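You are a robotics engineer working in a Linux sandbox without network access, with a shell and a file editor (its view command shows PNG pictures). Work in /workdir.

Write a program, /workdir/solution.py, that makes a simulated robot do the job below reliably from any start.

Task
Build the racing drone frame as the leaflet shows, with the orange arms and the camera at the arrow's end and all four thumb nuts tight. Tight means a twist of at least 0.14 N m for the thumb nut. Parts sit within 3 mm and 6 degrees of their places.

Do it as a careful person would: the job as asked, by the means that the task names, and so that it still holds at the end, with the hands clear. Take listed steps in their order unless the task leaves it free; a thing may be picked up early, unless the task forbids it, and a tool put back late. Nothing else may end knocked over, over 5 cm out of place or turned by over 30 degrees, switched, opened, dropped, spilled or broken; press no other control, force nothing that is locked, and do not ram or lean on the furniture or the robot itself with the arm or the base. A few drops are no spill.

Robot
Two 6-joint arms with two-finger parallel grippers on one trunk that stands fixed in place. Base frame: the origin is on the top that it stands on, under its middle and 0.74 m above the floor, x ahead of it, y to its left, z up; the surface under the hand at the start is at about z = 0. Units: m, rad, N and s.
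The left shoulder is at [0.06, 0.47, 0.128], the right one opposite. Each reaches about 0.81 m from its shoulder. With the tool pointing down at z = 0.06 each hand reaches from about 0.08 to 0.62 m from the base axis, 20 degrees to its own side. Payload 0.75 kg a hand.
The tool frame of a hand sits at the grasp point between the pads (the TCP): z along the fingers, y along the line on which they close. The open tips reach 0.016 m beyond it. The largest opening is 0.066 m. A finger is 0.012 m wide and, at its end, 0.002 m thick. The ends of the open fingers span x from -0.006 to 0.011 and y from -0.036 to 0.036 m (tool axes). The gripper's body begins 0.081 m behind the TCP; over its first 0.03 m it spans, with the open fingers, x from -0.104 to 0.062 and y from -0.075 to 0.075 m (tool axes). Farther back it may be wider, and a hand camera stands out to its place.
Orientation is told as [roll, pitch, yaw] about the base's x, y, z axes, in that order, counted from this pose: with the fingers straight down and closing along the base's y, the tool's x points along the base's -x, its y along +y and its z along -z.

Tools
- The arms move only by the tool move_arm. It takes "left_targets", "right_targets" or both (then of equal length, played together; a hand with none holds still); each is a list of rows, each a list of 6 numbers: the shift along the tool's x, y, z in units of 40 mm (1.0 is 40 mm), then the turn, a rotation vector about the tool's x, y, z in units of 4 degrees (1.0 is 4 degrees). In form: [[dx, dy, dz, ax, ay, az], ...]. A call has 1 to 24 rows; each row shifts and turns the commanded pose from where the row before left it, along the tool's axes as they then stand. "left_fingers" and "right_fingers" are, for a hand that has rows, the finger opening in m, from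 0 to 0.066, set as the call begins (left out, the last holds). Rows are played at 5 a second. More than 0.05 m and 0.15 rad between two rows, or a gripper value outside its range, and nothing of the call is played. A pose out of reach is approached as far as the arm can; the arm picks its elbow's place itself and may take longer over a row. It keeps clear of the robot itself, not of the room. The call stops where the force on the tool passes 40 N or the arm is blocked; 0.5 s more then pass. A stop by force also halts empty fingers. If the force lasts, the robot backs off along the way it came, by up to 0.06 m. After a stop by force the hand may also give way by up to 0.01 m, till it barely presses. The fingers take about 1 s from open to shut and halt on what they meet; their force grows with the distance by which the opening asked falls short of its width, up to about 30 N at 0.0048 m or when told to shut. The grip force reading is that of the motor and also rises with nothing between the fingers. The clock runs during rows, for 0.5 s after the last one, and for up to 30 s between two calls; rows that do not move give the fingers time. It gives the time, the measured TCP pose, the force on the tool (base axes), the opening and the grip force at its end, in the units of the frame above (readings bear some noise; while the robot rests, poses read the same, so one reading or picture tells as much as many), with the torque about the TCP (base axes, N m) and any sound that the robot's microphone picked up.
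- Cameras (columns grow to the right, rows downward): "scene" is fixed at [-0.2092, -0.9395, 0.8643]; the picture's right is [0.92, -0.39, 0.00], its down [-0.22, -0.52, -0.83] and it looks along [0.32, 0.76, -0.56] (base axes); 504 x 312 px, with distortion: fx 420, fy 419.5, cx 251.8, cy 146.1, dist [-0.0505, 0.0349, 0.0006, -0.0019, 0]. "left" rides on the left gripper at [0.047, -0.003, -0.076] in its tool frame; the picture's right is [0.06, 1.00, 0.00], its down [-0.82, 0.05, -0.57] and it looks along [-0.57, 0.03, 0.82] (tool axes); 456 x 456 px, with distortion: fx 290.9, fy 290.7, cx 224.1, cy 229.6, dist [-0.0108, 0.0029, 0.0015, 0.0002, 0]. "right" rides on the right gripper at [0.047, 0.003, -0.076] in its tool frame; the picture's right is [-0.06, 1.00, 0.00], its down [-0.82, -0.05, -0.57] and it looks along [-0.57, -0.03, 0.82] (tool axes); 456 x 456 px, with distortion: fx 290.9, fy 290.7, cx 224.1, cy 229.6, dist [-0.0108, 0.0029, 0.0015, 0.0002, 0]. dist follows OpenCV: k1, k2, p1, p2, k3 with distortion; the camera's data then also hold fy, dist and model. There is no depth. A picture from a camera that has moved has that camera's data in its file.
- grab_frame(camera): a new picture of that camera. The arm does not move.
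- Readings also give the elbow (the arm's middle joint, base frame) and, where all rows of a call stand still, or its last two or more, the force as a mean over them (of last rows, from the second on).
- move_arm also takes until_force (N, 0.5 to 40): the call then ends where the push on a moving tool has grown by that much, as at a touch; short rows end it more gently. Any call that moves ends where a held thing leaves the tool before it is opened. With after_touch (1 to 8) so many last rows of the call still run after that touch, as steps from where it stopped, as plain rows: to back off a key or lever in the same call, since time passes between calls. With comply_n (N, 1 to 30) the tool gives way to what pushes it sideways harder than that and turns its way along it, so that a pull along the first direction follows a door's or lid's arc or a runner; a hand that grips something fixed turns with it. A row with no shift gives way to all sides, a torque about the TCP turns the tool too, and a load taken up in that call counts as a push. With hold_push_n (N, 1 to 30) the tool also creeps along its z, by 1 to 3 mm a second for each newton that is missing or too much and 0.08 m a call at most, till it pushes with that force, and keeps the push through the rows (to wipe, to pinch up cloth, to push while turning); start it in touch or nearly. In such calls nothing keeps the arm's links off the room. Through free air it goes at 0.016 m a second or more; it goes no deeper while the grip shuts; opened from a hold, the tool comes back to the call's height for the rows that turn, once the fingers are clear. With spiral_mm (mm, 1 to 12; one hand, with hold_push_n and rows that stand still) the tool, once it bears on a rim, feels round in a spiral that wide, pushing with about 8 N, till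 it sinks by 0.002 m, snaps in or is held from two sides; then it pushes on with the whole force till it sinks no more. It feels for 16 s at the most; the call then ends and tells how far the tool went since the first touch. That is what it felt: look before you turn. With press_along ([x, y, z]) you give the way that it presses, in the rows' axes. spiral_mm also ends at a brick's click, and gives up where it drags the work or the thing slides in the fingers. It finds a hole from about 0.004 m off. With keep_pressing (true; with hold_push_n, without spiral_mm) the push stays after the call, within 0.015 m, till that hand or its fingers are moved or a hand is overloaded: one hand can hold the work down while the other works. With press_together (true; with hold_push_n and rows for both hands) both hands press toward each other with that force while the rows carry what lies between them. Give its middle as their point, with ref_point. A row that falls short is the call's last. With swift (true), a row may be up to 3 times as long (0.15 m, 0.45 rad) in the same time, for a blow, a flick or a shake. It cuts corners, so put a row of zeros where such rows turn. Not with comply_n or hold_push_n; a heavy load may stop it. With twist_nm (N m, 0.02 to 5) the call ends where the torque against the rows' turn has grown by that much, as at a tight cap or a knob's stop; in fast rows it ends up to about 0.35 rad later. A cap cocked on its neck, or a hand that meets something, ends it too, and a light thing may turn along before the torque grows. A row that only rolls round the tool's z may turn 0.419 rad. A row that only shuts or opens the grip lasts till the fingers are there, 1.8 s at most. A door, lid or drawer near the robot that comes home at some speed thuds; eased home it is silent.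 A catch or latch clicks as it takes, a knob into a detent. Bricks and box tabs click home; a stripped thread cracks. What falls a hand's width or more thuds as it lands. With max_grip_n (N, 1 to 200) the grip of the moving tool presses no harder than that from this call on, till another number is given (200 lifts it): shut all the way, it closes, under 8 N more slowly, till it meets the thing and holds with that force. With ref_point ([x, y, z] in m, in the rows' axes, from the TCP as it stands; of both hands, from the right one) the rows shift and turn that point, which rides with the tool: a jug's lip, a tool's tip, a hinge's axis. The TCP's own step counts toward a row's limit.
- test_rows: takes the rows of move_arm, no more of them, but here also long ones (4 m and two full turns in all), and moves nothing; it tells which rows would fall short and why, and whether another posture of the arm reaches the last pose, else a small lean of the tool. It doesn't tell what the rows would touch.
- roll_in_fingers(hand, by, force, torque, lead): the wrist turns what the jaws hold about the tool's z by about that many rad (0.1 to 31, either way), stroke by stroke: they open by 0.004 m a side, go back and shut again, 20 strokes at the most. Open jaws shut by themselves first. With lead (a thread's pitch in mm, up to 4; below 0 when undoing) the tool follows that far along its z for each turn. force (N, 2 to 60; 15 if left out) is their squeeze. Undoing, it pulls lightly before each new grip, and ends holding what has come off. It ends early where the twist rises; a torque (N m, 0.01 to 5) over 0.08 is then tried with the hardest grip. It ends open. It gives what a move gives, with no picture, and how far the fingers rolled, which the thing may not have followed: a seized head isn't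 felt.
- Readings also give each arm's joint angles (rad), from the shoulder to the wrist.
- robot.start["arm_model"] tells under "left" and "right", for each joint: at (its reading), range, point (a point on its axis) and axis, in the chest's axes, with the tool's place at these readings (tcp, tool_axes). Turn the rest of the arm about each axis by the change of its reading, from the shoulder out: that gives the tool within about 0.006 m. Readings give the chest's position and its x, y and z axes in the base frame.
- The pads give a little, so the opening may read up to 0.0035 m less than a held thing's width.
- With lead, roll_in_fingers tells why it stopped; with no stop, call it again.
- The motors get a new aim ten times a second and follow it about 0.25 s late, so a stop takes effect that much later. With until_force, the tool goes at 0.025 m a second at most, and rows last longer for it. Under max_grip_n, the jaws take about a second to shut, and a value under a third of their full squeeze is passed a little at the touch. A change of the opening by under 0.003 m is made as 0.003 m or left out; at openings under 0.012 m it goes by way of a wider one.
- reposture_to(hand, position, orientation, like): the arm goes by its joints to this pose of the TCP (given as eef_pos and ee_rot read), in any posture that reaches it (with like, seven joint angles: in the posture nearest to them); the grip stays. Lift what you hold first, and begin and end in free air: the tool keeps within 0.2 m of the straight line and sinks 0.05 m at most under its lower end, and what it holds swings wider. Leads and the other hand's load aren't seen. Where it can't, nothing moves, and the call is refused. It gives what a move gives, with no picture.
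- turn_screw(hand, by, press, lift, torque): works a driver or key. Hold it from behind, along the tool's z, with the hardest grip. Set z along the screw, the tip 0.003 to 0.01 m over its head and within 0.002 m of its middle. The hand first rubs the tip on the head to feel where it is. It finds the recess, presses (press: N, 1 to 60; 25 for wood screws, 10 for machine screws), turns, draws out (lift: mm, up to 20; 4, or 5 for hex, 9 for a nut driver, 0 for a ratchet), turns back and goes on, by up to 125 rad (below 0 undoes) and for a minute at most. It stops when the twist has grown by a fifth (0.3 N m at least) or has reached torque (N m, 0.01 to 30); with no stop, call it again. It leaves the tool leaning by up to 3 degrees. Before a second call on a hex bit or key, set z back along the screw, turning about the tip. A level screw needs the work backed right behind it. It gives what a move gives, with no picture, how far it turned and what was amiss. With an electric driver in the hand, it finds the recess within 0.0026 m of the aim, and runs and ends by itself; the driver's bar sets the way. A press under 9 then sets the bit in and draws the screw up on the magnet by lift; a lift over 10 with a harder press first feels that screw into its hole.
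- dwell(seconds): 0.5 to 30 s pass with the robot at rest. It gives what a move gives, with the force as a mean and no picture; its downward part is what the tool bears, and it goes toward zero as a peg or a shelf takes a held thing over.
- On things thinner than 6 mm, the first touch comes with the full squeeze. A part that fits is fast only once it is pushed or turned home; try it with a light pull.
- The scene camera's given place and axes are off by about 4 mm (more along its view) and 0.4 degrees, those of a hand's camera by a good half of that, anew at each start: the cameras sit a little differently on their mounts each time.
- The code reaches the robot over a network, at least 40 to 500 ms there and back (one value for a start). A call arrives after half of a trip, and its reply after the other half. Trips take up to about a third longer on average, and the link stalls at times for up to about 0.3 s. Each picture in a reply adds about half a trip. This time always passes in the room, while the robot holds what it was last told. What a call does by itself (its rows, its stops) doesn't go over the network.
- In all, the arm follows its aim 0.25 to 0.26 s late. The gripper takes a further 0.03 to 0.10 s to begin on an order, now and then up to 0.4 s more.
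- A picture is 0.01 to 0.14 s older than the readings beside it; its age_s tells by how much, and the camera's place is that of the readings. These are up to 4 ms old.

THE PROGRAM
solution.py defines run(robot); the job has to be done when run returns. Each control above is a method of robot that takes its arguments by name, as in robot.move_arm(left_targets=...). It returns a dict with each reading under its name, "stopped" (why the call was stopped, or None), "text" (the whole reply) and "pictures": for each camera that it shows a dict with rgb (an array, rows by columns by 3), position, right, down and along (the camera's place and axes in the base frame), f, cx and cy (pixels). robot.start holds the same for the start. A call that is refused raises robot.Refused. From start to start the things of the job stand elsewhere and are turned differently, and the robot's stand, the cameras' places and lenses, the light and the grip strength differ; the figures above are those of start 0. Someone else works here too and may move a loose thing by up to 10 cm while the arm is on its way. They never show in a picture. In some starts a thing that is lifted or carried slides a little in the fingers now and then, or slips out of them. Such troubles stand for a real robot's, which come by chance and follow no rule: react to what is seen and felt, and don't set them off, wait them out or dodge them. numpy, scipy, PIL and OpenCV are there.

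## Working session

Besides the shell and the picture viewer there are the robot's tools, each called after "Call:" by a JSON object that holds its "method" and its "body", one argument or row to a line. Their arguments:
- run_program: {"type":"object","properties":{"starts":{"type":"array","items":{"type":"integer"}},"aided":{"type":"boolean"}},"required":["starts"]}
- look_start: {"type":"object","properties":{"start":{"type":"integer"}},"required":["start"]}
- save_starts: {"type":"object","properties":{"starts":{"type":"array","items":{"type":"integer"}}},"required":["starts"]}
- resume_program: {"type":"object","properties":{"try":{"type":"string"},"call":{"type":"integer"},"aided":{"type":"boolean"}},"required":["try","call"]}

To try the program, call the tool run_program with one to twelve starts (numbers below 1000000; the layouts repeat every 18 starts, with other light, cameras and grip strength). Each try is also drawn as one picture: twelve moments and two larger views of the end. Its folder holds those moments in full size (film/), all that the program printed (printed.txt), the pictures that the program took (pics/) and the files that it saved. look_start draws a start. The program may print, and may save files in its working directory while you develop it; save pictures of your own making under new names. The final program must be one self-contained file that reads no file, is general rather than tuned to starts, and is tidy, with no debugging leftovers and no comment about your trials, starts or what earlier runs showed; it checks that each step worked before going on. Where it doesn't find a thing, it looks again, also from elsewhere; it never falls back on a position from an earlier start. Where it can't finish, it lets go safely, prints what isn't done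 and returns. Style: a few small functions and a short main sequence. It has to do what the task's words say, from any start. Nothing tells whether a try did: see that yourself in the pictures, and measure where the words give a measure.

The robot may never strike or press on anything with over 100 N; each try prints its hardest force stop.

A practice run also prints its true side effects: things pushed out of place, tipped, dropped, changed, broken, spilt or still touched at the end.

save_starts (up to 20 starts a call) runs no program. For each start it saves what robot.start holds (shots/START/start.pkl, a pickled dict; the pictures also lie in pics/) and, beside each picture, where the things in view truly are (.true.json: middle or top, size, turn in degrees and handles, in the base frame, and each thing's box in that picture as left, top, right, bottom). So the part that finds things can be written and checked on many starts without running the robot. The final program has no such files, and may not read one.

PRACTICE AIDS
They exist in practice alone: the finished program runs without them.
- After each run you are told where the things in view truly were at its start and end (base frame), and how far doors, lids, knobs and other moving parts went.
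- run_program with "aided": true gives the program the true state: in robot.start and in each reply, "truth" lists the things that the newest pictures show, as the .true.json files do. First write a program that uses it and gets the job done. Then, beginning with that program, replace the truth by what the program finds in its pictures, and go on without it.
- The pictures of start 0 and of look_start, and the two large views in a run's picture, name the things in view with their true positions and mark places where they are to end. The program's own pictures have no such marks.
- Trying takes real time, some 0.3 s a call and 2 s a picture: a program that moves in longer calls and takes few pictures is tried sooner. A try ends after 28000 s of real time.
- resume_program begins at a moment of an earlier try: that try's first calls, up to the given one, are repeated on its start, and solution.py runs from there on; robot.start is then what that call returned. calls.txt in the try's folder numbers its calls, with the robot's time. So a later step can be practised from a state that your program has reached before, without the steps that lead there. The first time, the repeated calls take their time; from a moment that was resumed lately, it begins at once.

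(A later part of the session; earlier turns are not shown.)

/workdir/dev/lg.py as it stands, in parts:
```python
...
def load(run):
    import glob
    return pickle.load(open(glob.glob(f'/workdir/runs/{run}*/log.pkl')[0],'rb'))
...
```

View /workdir/dev/m.png

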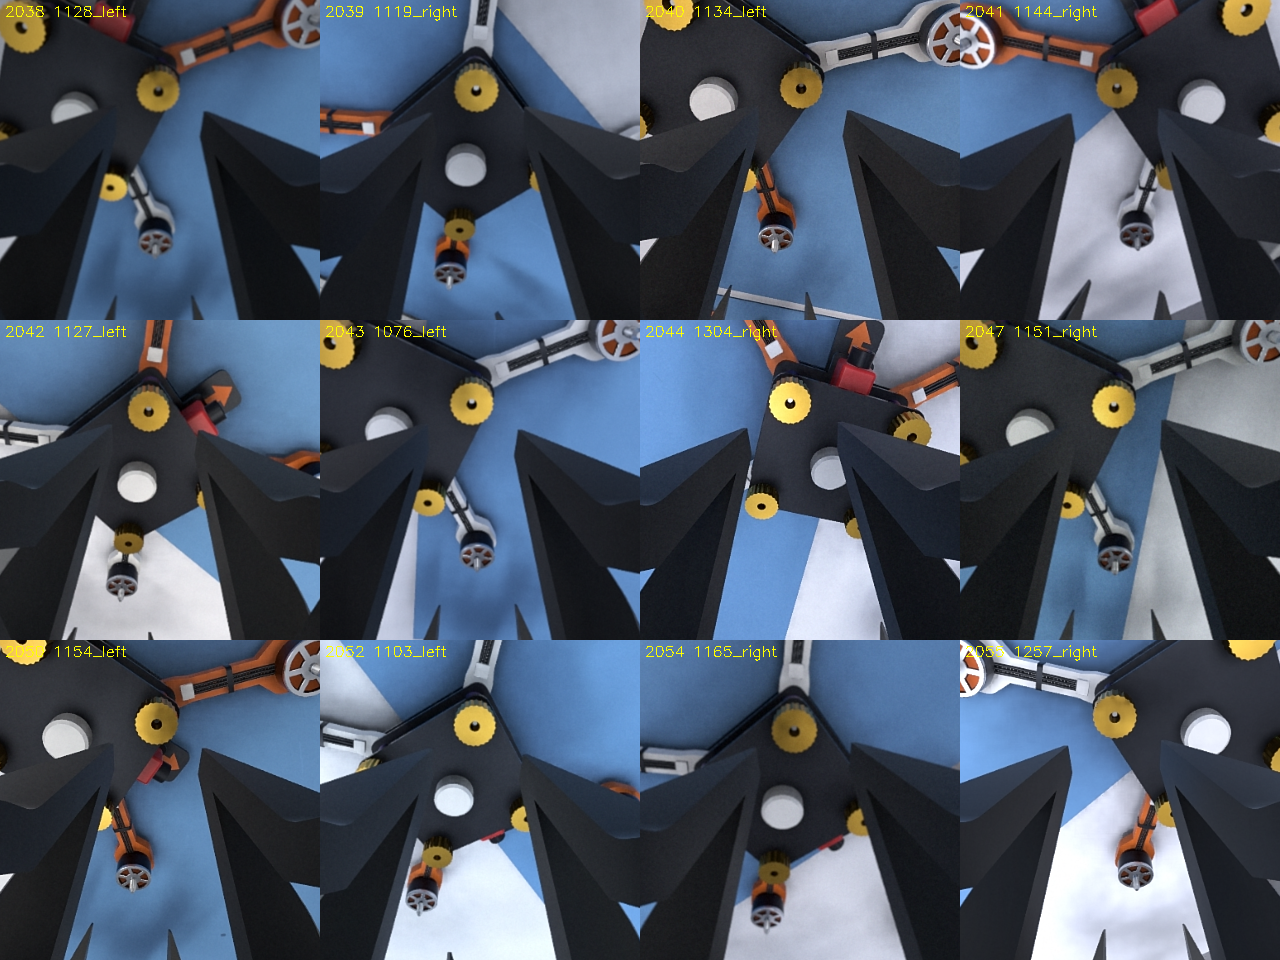

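View /workdir/dev/m2.png

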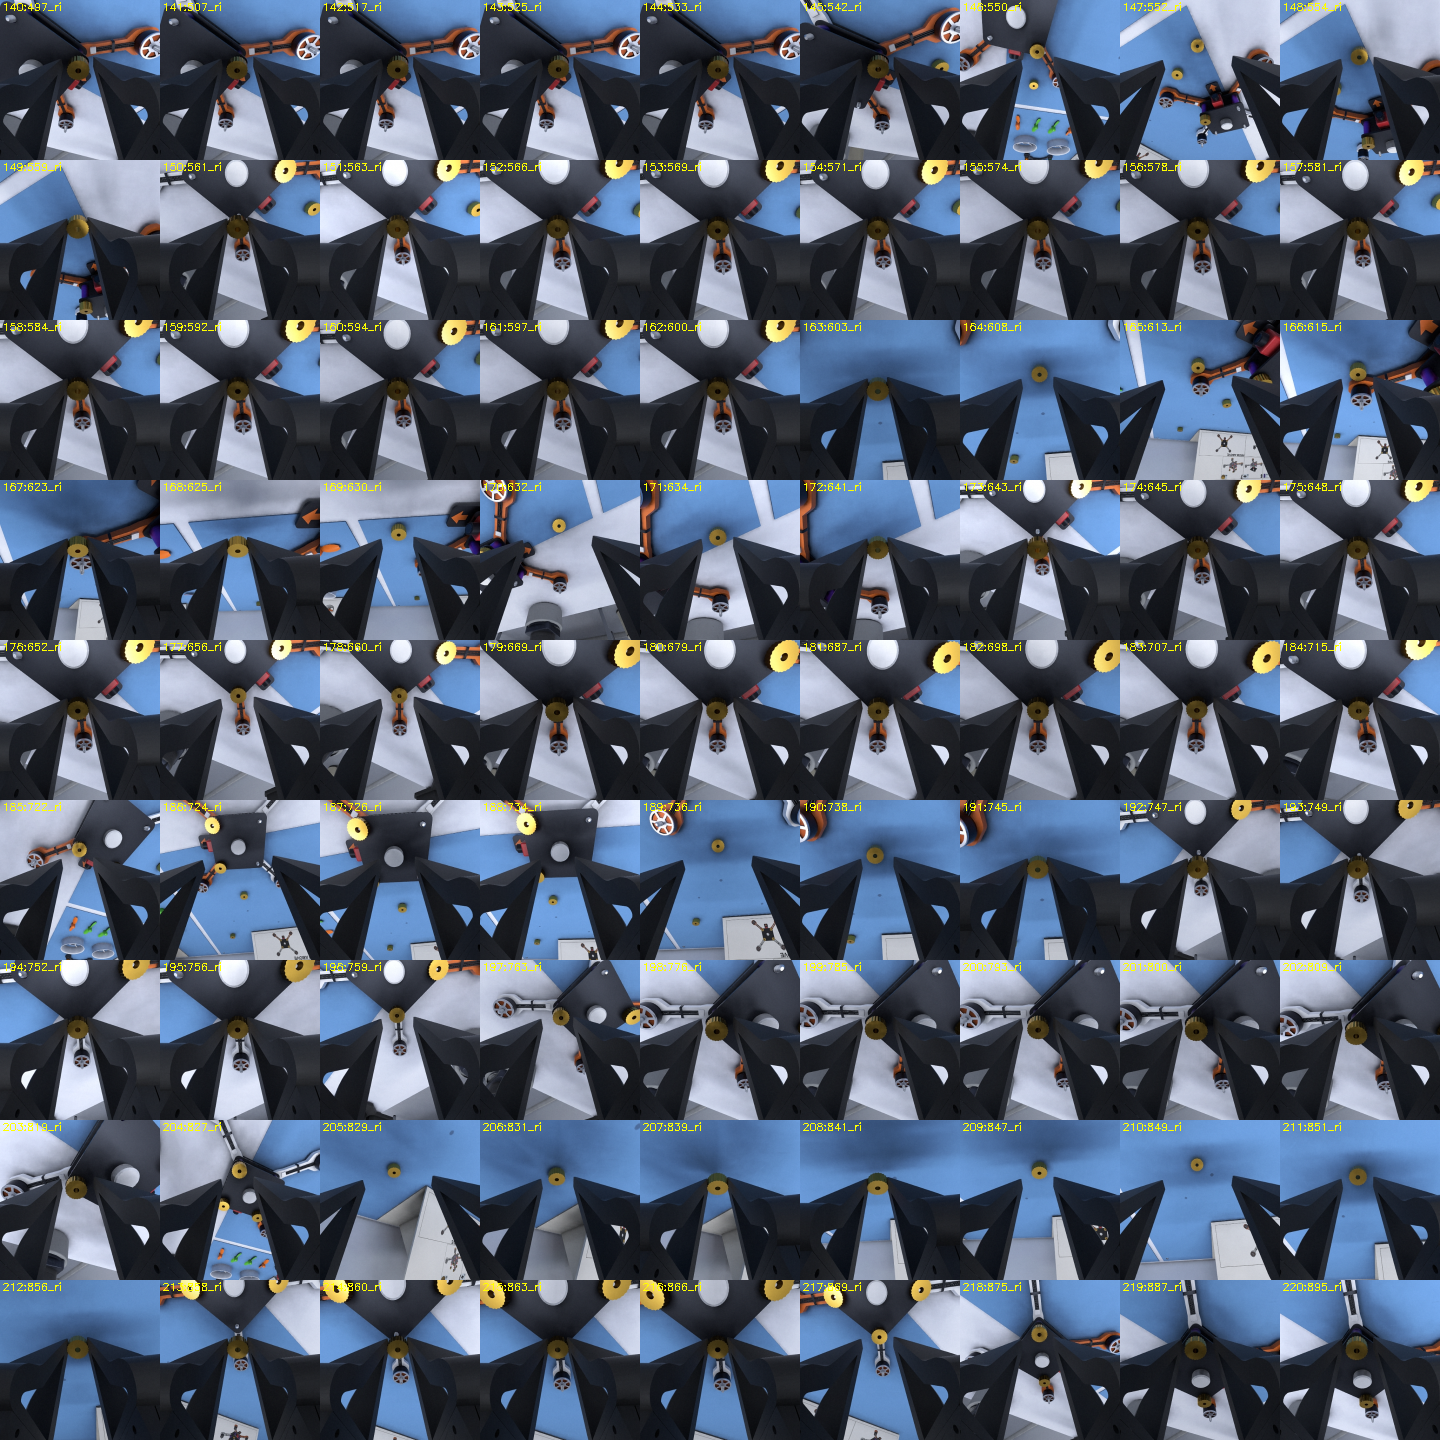

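```bash
cd /workdir/dev; export OMP_NUM_THREADS=1; cat > fin.py <<'EOF'
import pickle,glob,sys,numpy as np
u=lambda a:np.array([np.cos(np.radians(a)),np.sin(np.radians(a))])
R=[];L=[]
for d in sorted(sum((glob.glob(f'/workdir/runs/{n}_start*') for n in sys.argv[1:]),[])):
    try: start,log=pickle.load(open(d+'/log.pkl','rb'))
    except Exception: continue
    last={}
    for name,k,r in log[-45:]:
        T=r.get('truth')
        if not T: continue
        T=T if isinstance(T,list) else T['things']
        if T and 'things' in T[0]: T=sum((t['things'] for t in T),[])
        p=[t for t in T if t['name']=='bottom plate']
        if not p: continue
        fwd=p[0]['yaw']-90; c=1000*np.array(p[0]['centre'][:2])-16*u(fwd)
        for t in T:
            if t['name']=='motor arm':
                j=int(round((t['yaw']-fwd-45)/90))%4; w=fwd+45+90*j; v=1000*np.array(t['centre'][:2])-c
                last[j]=((t['yaw']-w+180)%360-180,v@u(w),v@u(w+90))
    if last: print(d[-14:],' '.join('%5.1f/%4.1f'%(a,l) for a,r,l in (last[j] for j in sorted(last))))
    R+=[r for a,r,l in last.values()]; L+=[(a,l) for a,r,l in last.values()]
print('radial',np.mean(R).round(2),np.std(R).round(2),len(R)); L=np.array(L); print('swing mean/sd/max',L.mean(0).round(2),L.std(0).round(2),abs(L).max(0).round(2))
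EOF
timeout 550 python fin.py 030 037
```

```text
s/030_start152   1.0/ 2.1   0.0/-0.3   0.0/-0.7   1.0/ 0.1
s/030_start153   1.0/ 1.3   2.0/ 1.3   2.0/ 1.1   1.0/ 0.4
s/030_start154   2.0/ 2.2   1.0/ 1.1   0.0/ 0.2   1.0/ 1.4
s/030_start155   0.0/ 0.3   0.0/ 0.1   0.0/-0.9   1.0/ 0.8
s/030_start157   0.0/ 0.5   0.0/-0.3   0.0/-1.1   2.0/ 0.5
s/030_start158  -2.0/-1.3   0.0/-0.3   0.0/-1.2   1.0/ 0.6
s/030_start159   2.0/ 1.9   1.0/ 1.2   0.0/-0.5   0.0/-0.1
s/030_start160 -34.0/-184.7 -22.0/136.4
s/030_start161  -1.0/-0.3   0.0/-1.0  -1.0/-0.5   2.0/ 0.7
s/030_start162   2.0/ 1.1   2.0/ 0.7   0.0/-0.3   0.0/-0.4
s/030_start166   0.0/-0.6   0.0/-0.4   0.0/-0.5   1.0/ 0.8
s/030_start175  -1.0/ 0.8   0.0/-0.3  -1.0/-1.2   0.0/-0.8
/037_start1007  -1.0/-0.1   0.0/-0.1   0.0/-0.5   1.0/ 0.4
/037_start1026   1.0/-0.2   0.0/-0.0   0.0/-0.1   1.0/ 0.4
/037_start1031  -1.0/-0.7   0.0/ 0.5   1.0/ 1.2   1.0/ 0.0
/037_start1047   0.0/ 0.3   0.0/ 0.1   1.0/ 0.5   0.0/ 0.2
/037_start1060   0.0/-0.6   0.0/-0.3   0.0/-0.5   1.0/-0.8
/037_start1099   0.0/-0.0   0.0/-1.3   0.0/ 0.3   0.0/-0.2
/037_start1102   1.0/-0.1   1.0/ 0.5   2.0/ 1.5   2.0/ 1.1
/037_start1106   2.0/ 2.3   1.0/ 0.5   2.0/ 1.7   1.0/ 1.3
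/037_start1107   0.0/-0.1   1.0/ 0.5   1.0/ 0.1   0.0/-0.5
/037_start1109   1.0/ 1.5  -1.0/-1.1   2.0/ 0.9  -1.0/-0.0
/037_start1115   1.0/ 1.0   0.0/-1.3  -1.0/-1.4   1.0/ 0.2
s/037_start160   1.0/ 0.1   1.0/ 0.9   0.0/-0.1   2.0/ 1.9
radial 76.95 66.08 94
swing mean/sd/max [-0.12 -0.33] [ 4.3  23.69] [ 34.   184.66]
```

```bash
cd /workdir; python - <<'EOF'
import glob,os,json,cv2,numpy as np
rows=[]
for n in (2038,2041,2040,2043,2044):
    ps=sorted(glob.glob(f'runs/042_start{n}/pics/*.png'),key=lambda p:int(os.path.basename(p).split('_')[0]))
    J=[json.load(open(p[:-4]+'.json')) for p in ps]
    hi=[i for i in range(13,len(ps)) if J[i]['position'][2]>0.235]
    i=next((i for i in hi if i-1 not in hi and i>13),hi[0]); print(n,hi)
    t=[]
    for p in ps[i-3:i+3]:
        im=cv2.resize(cv2.imread(p),(240,240),interpolation=cv2.INTER_AREA); cv2.putText(im,f'{n} '+os.path.basename(p)[:-4],(3,14),0,0.45,(0,255,255),1); t.append(im)
    rows.append(np.hstack(t))
cv2.imwrite('dev/m.png',np.vstack(rows))
EOF
cmp solution.py /tmp/solution_040.py && echo unchanged
```

```text
2038 [69]
2041 [61]
2040 [112]
2043 [14]
2044 [25]
unchanged
```

View /workdir/dev/m.png

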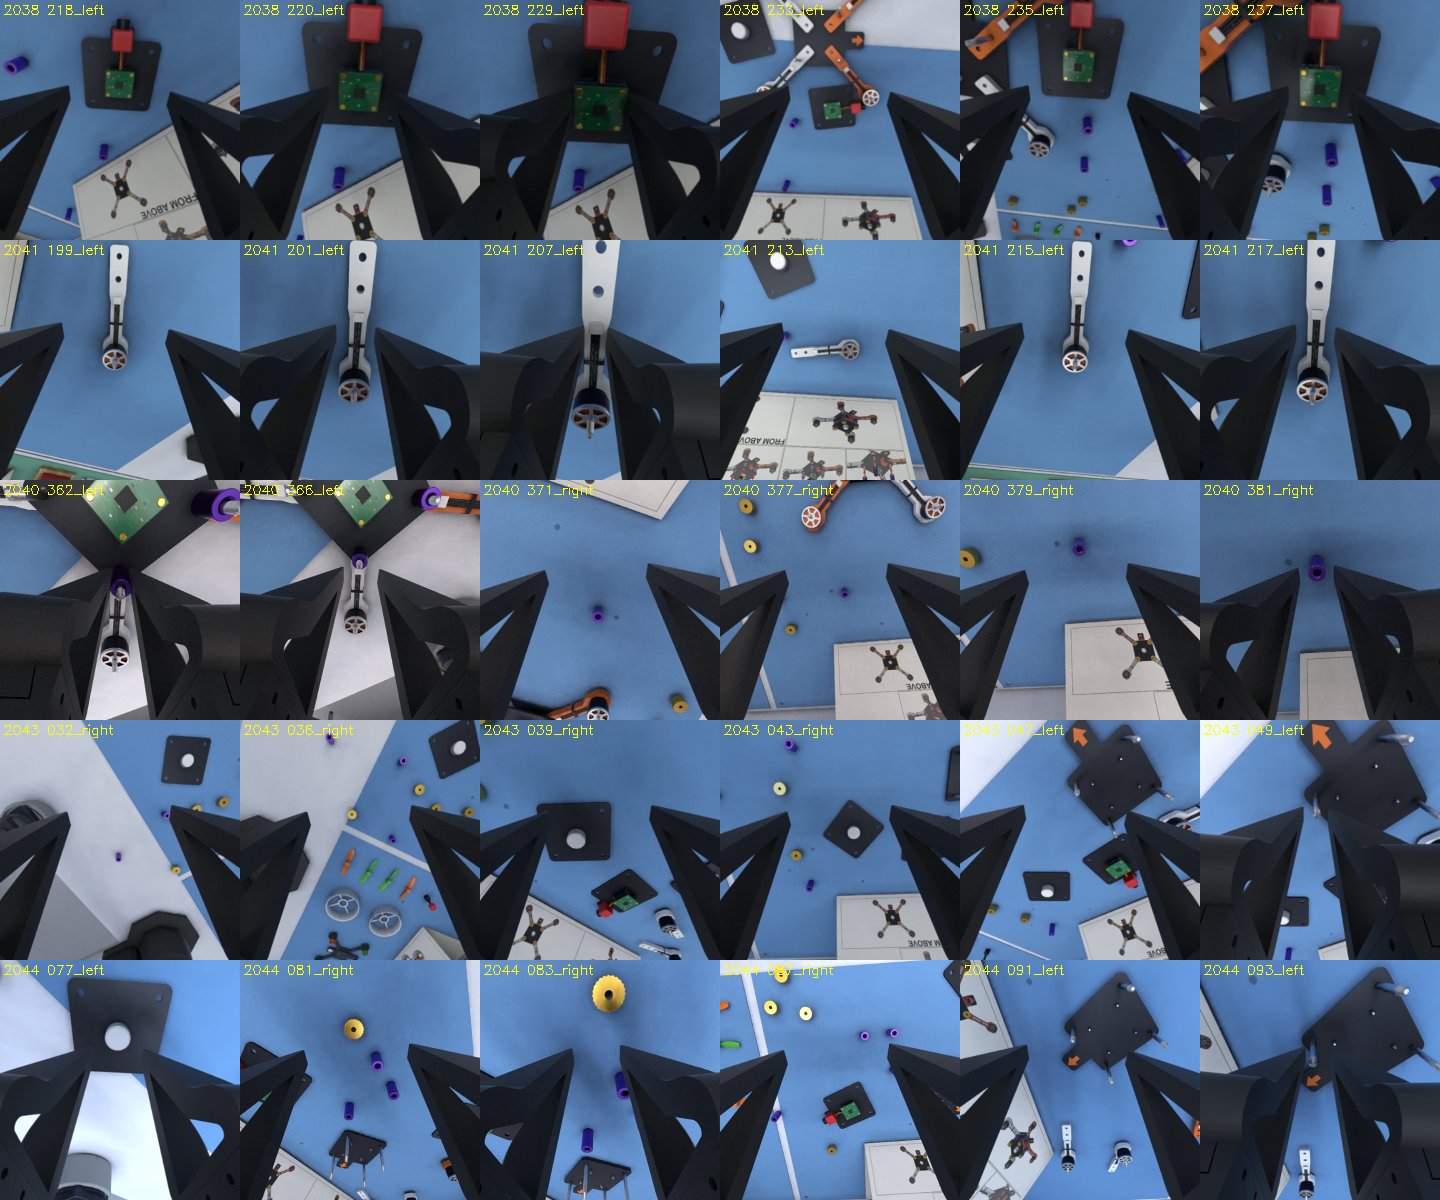

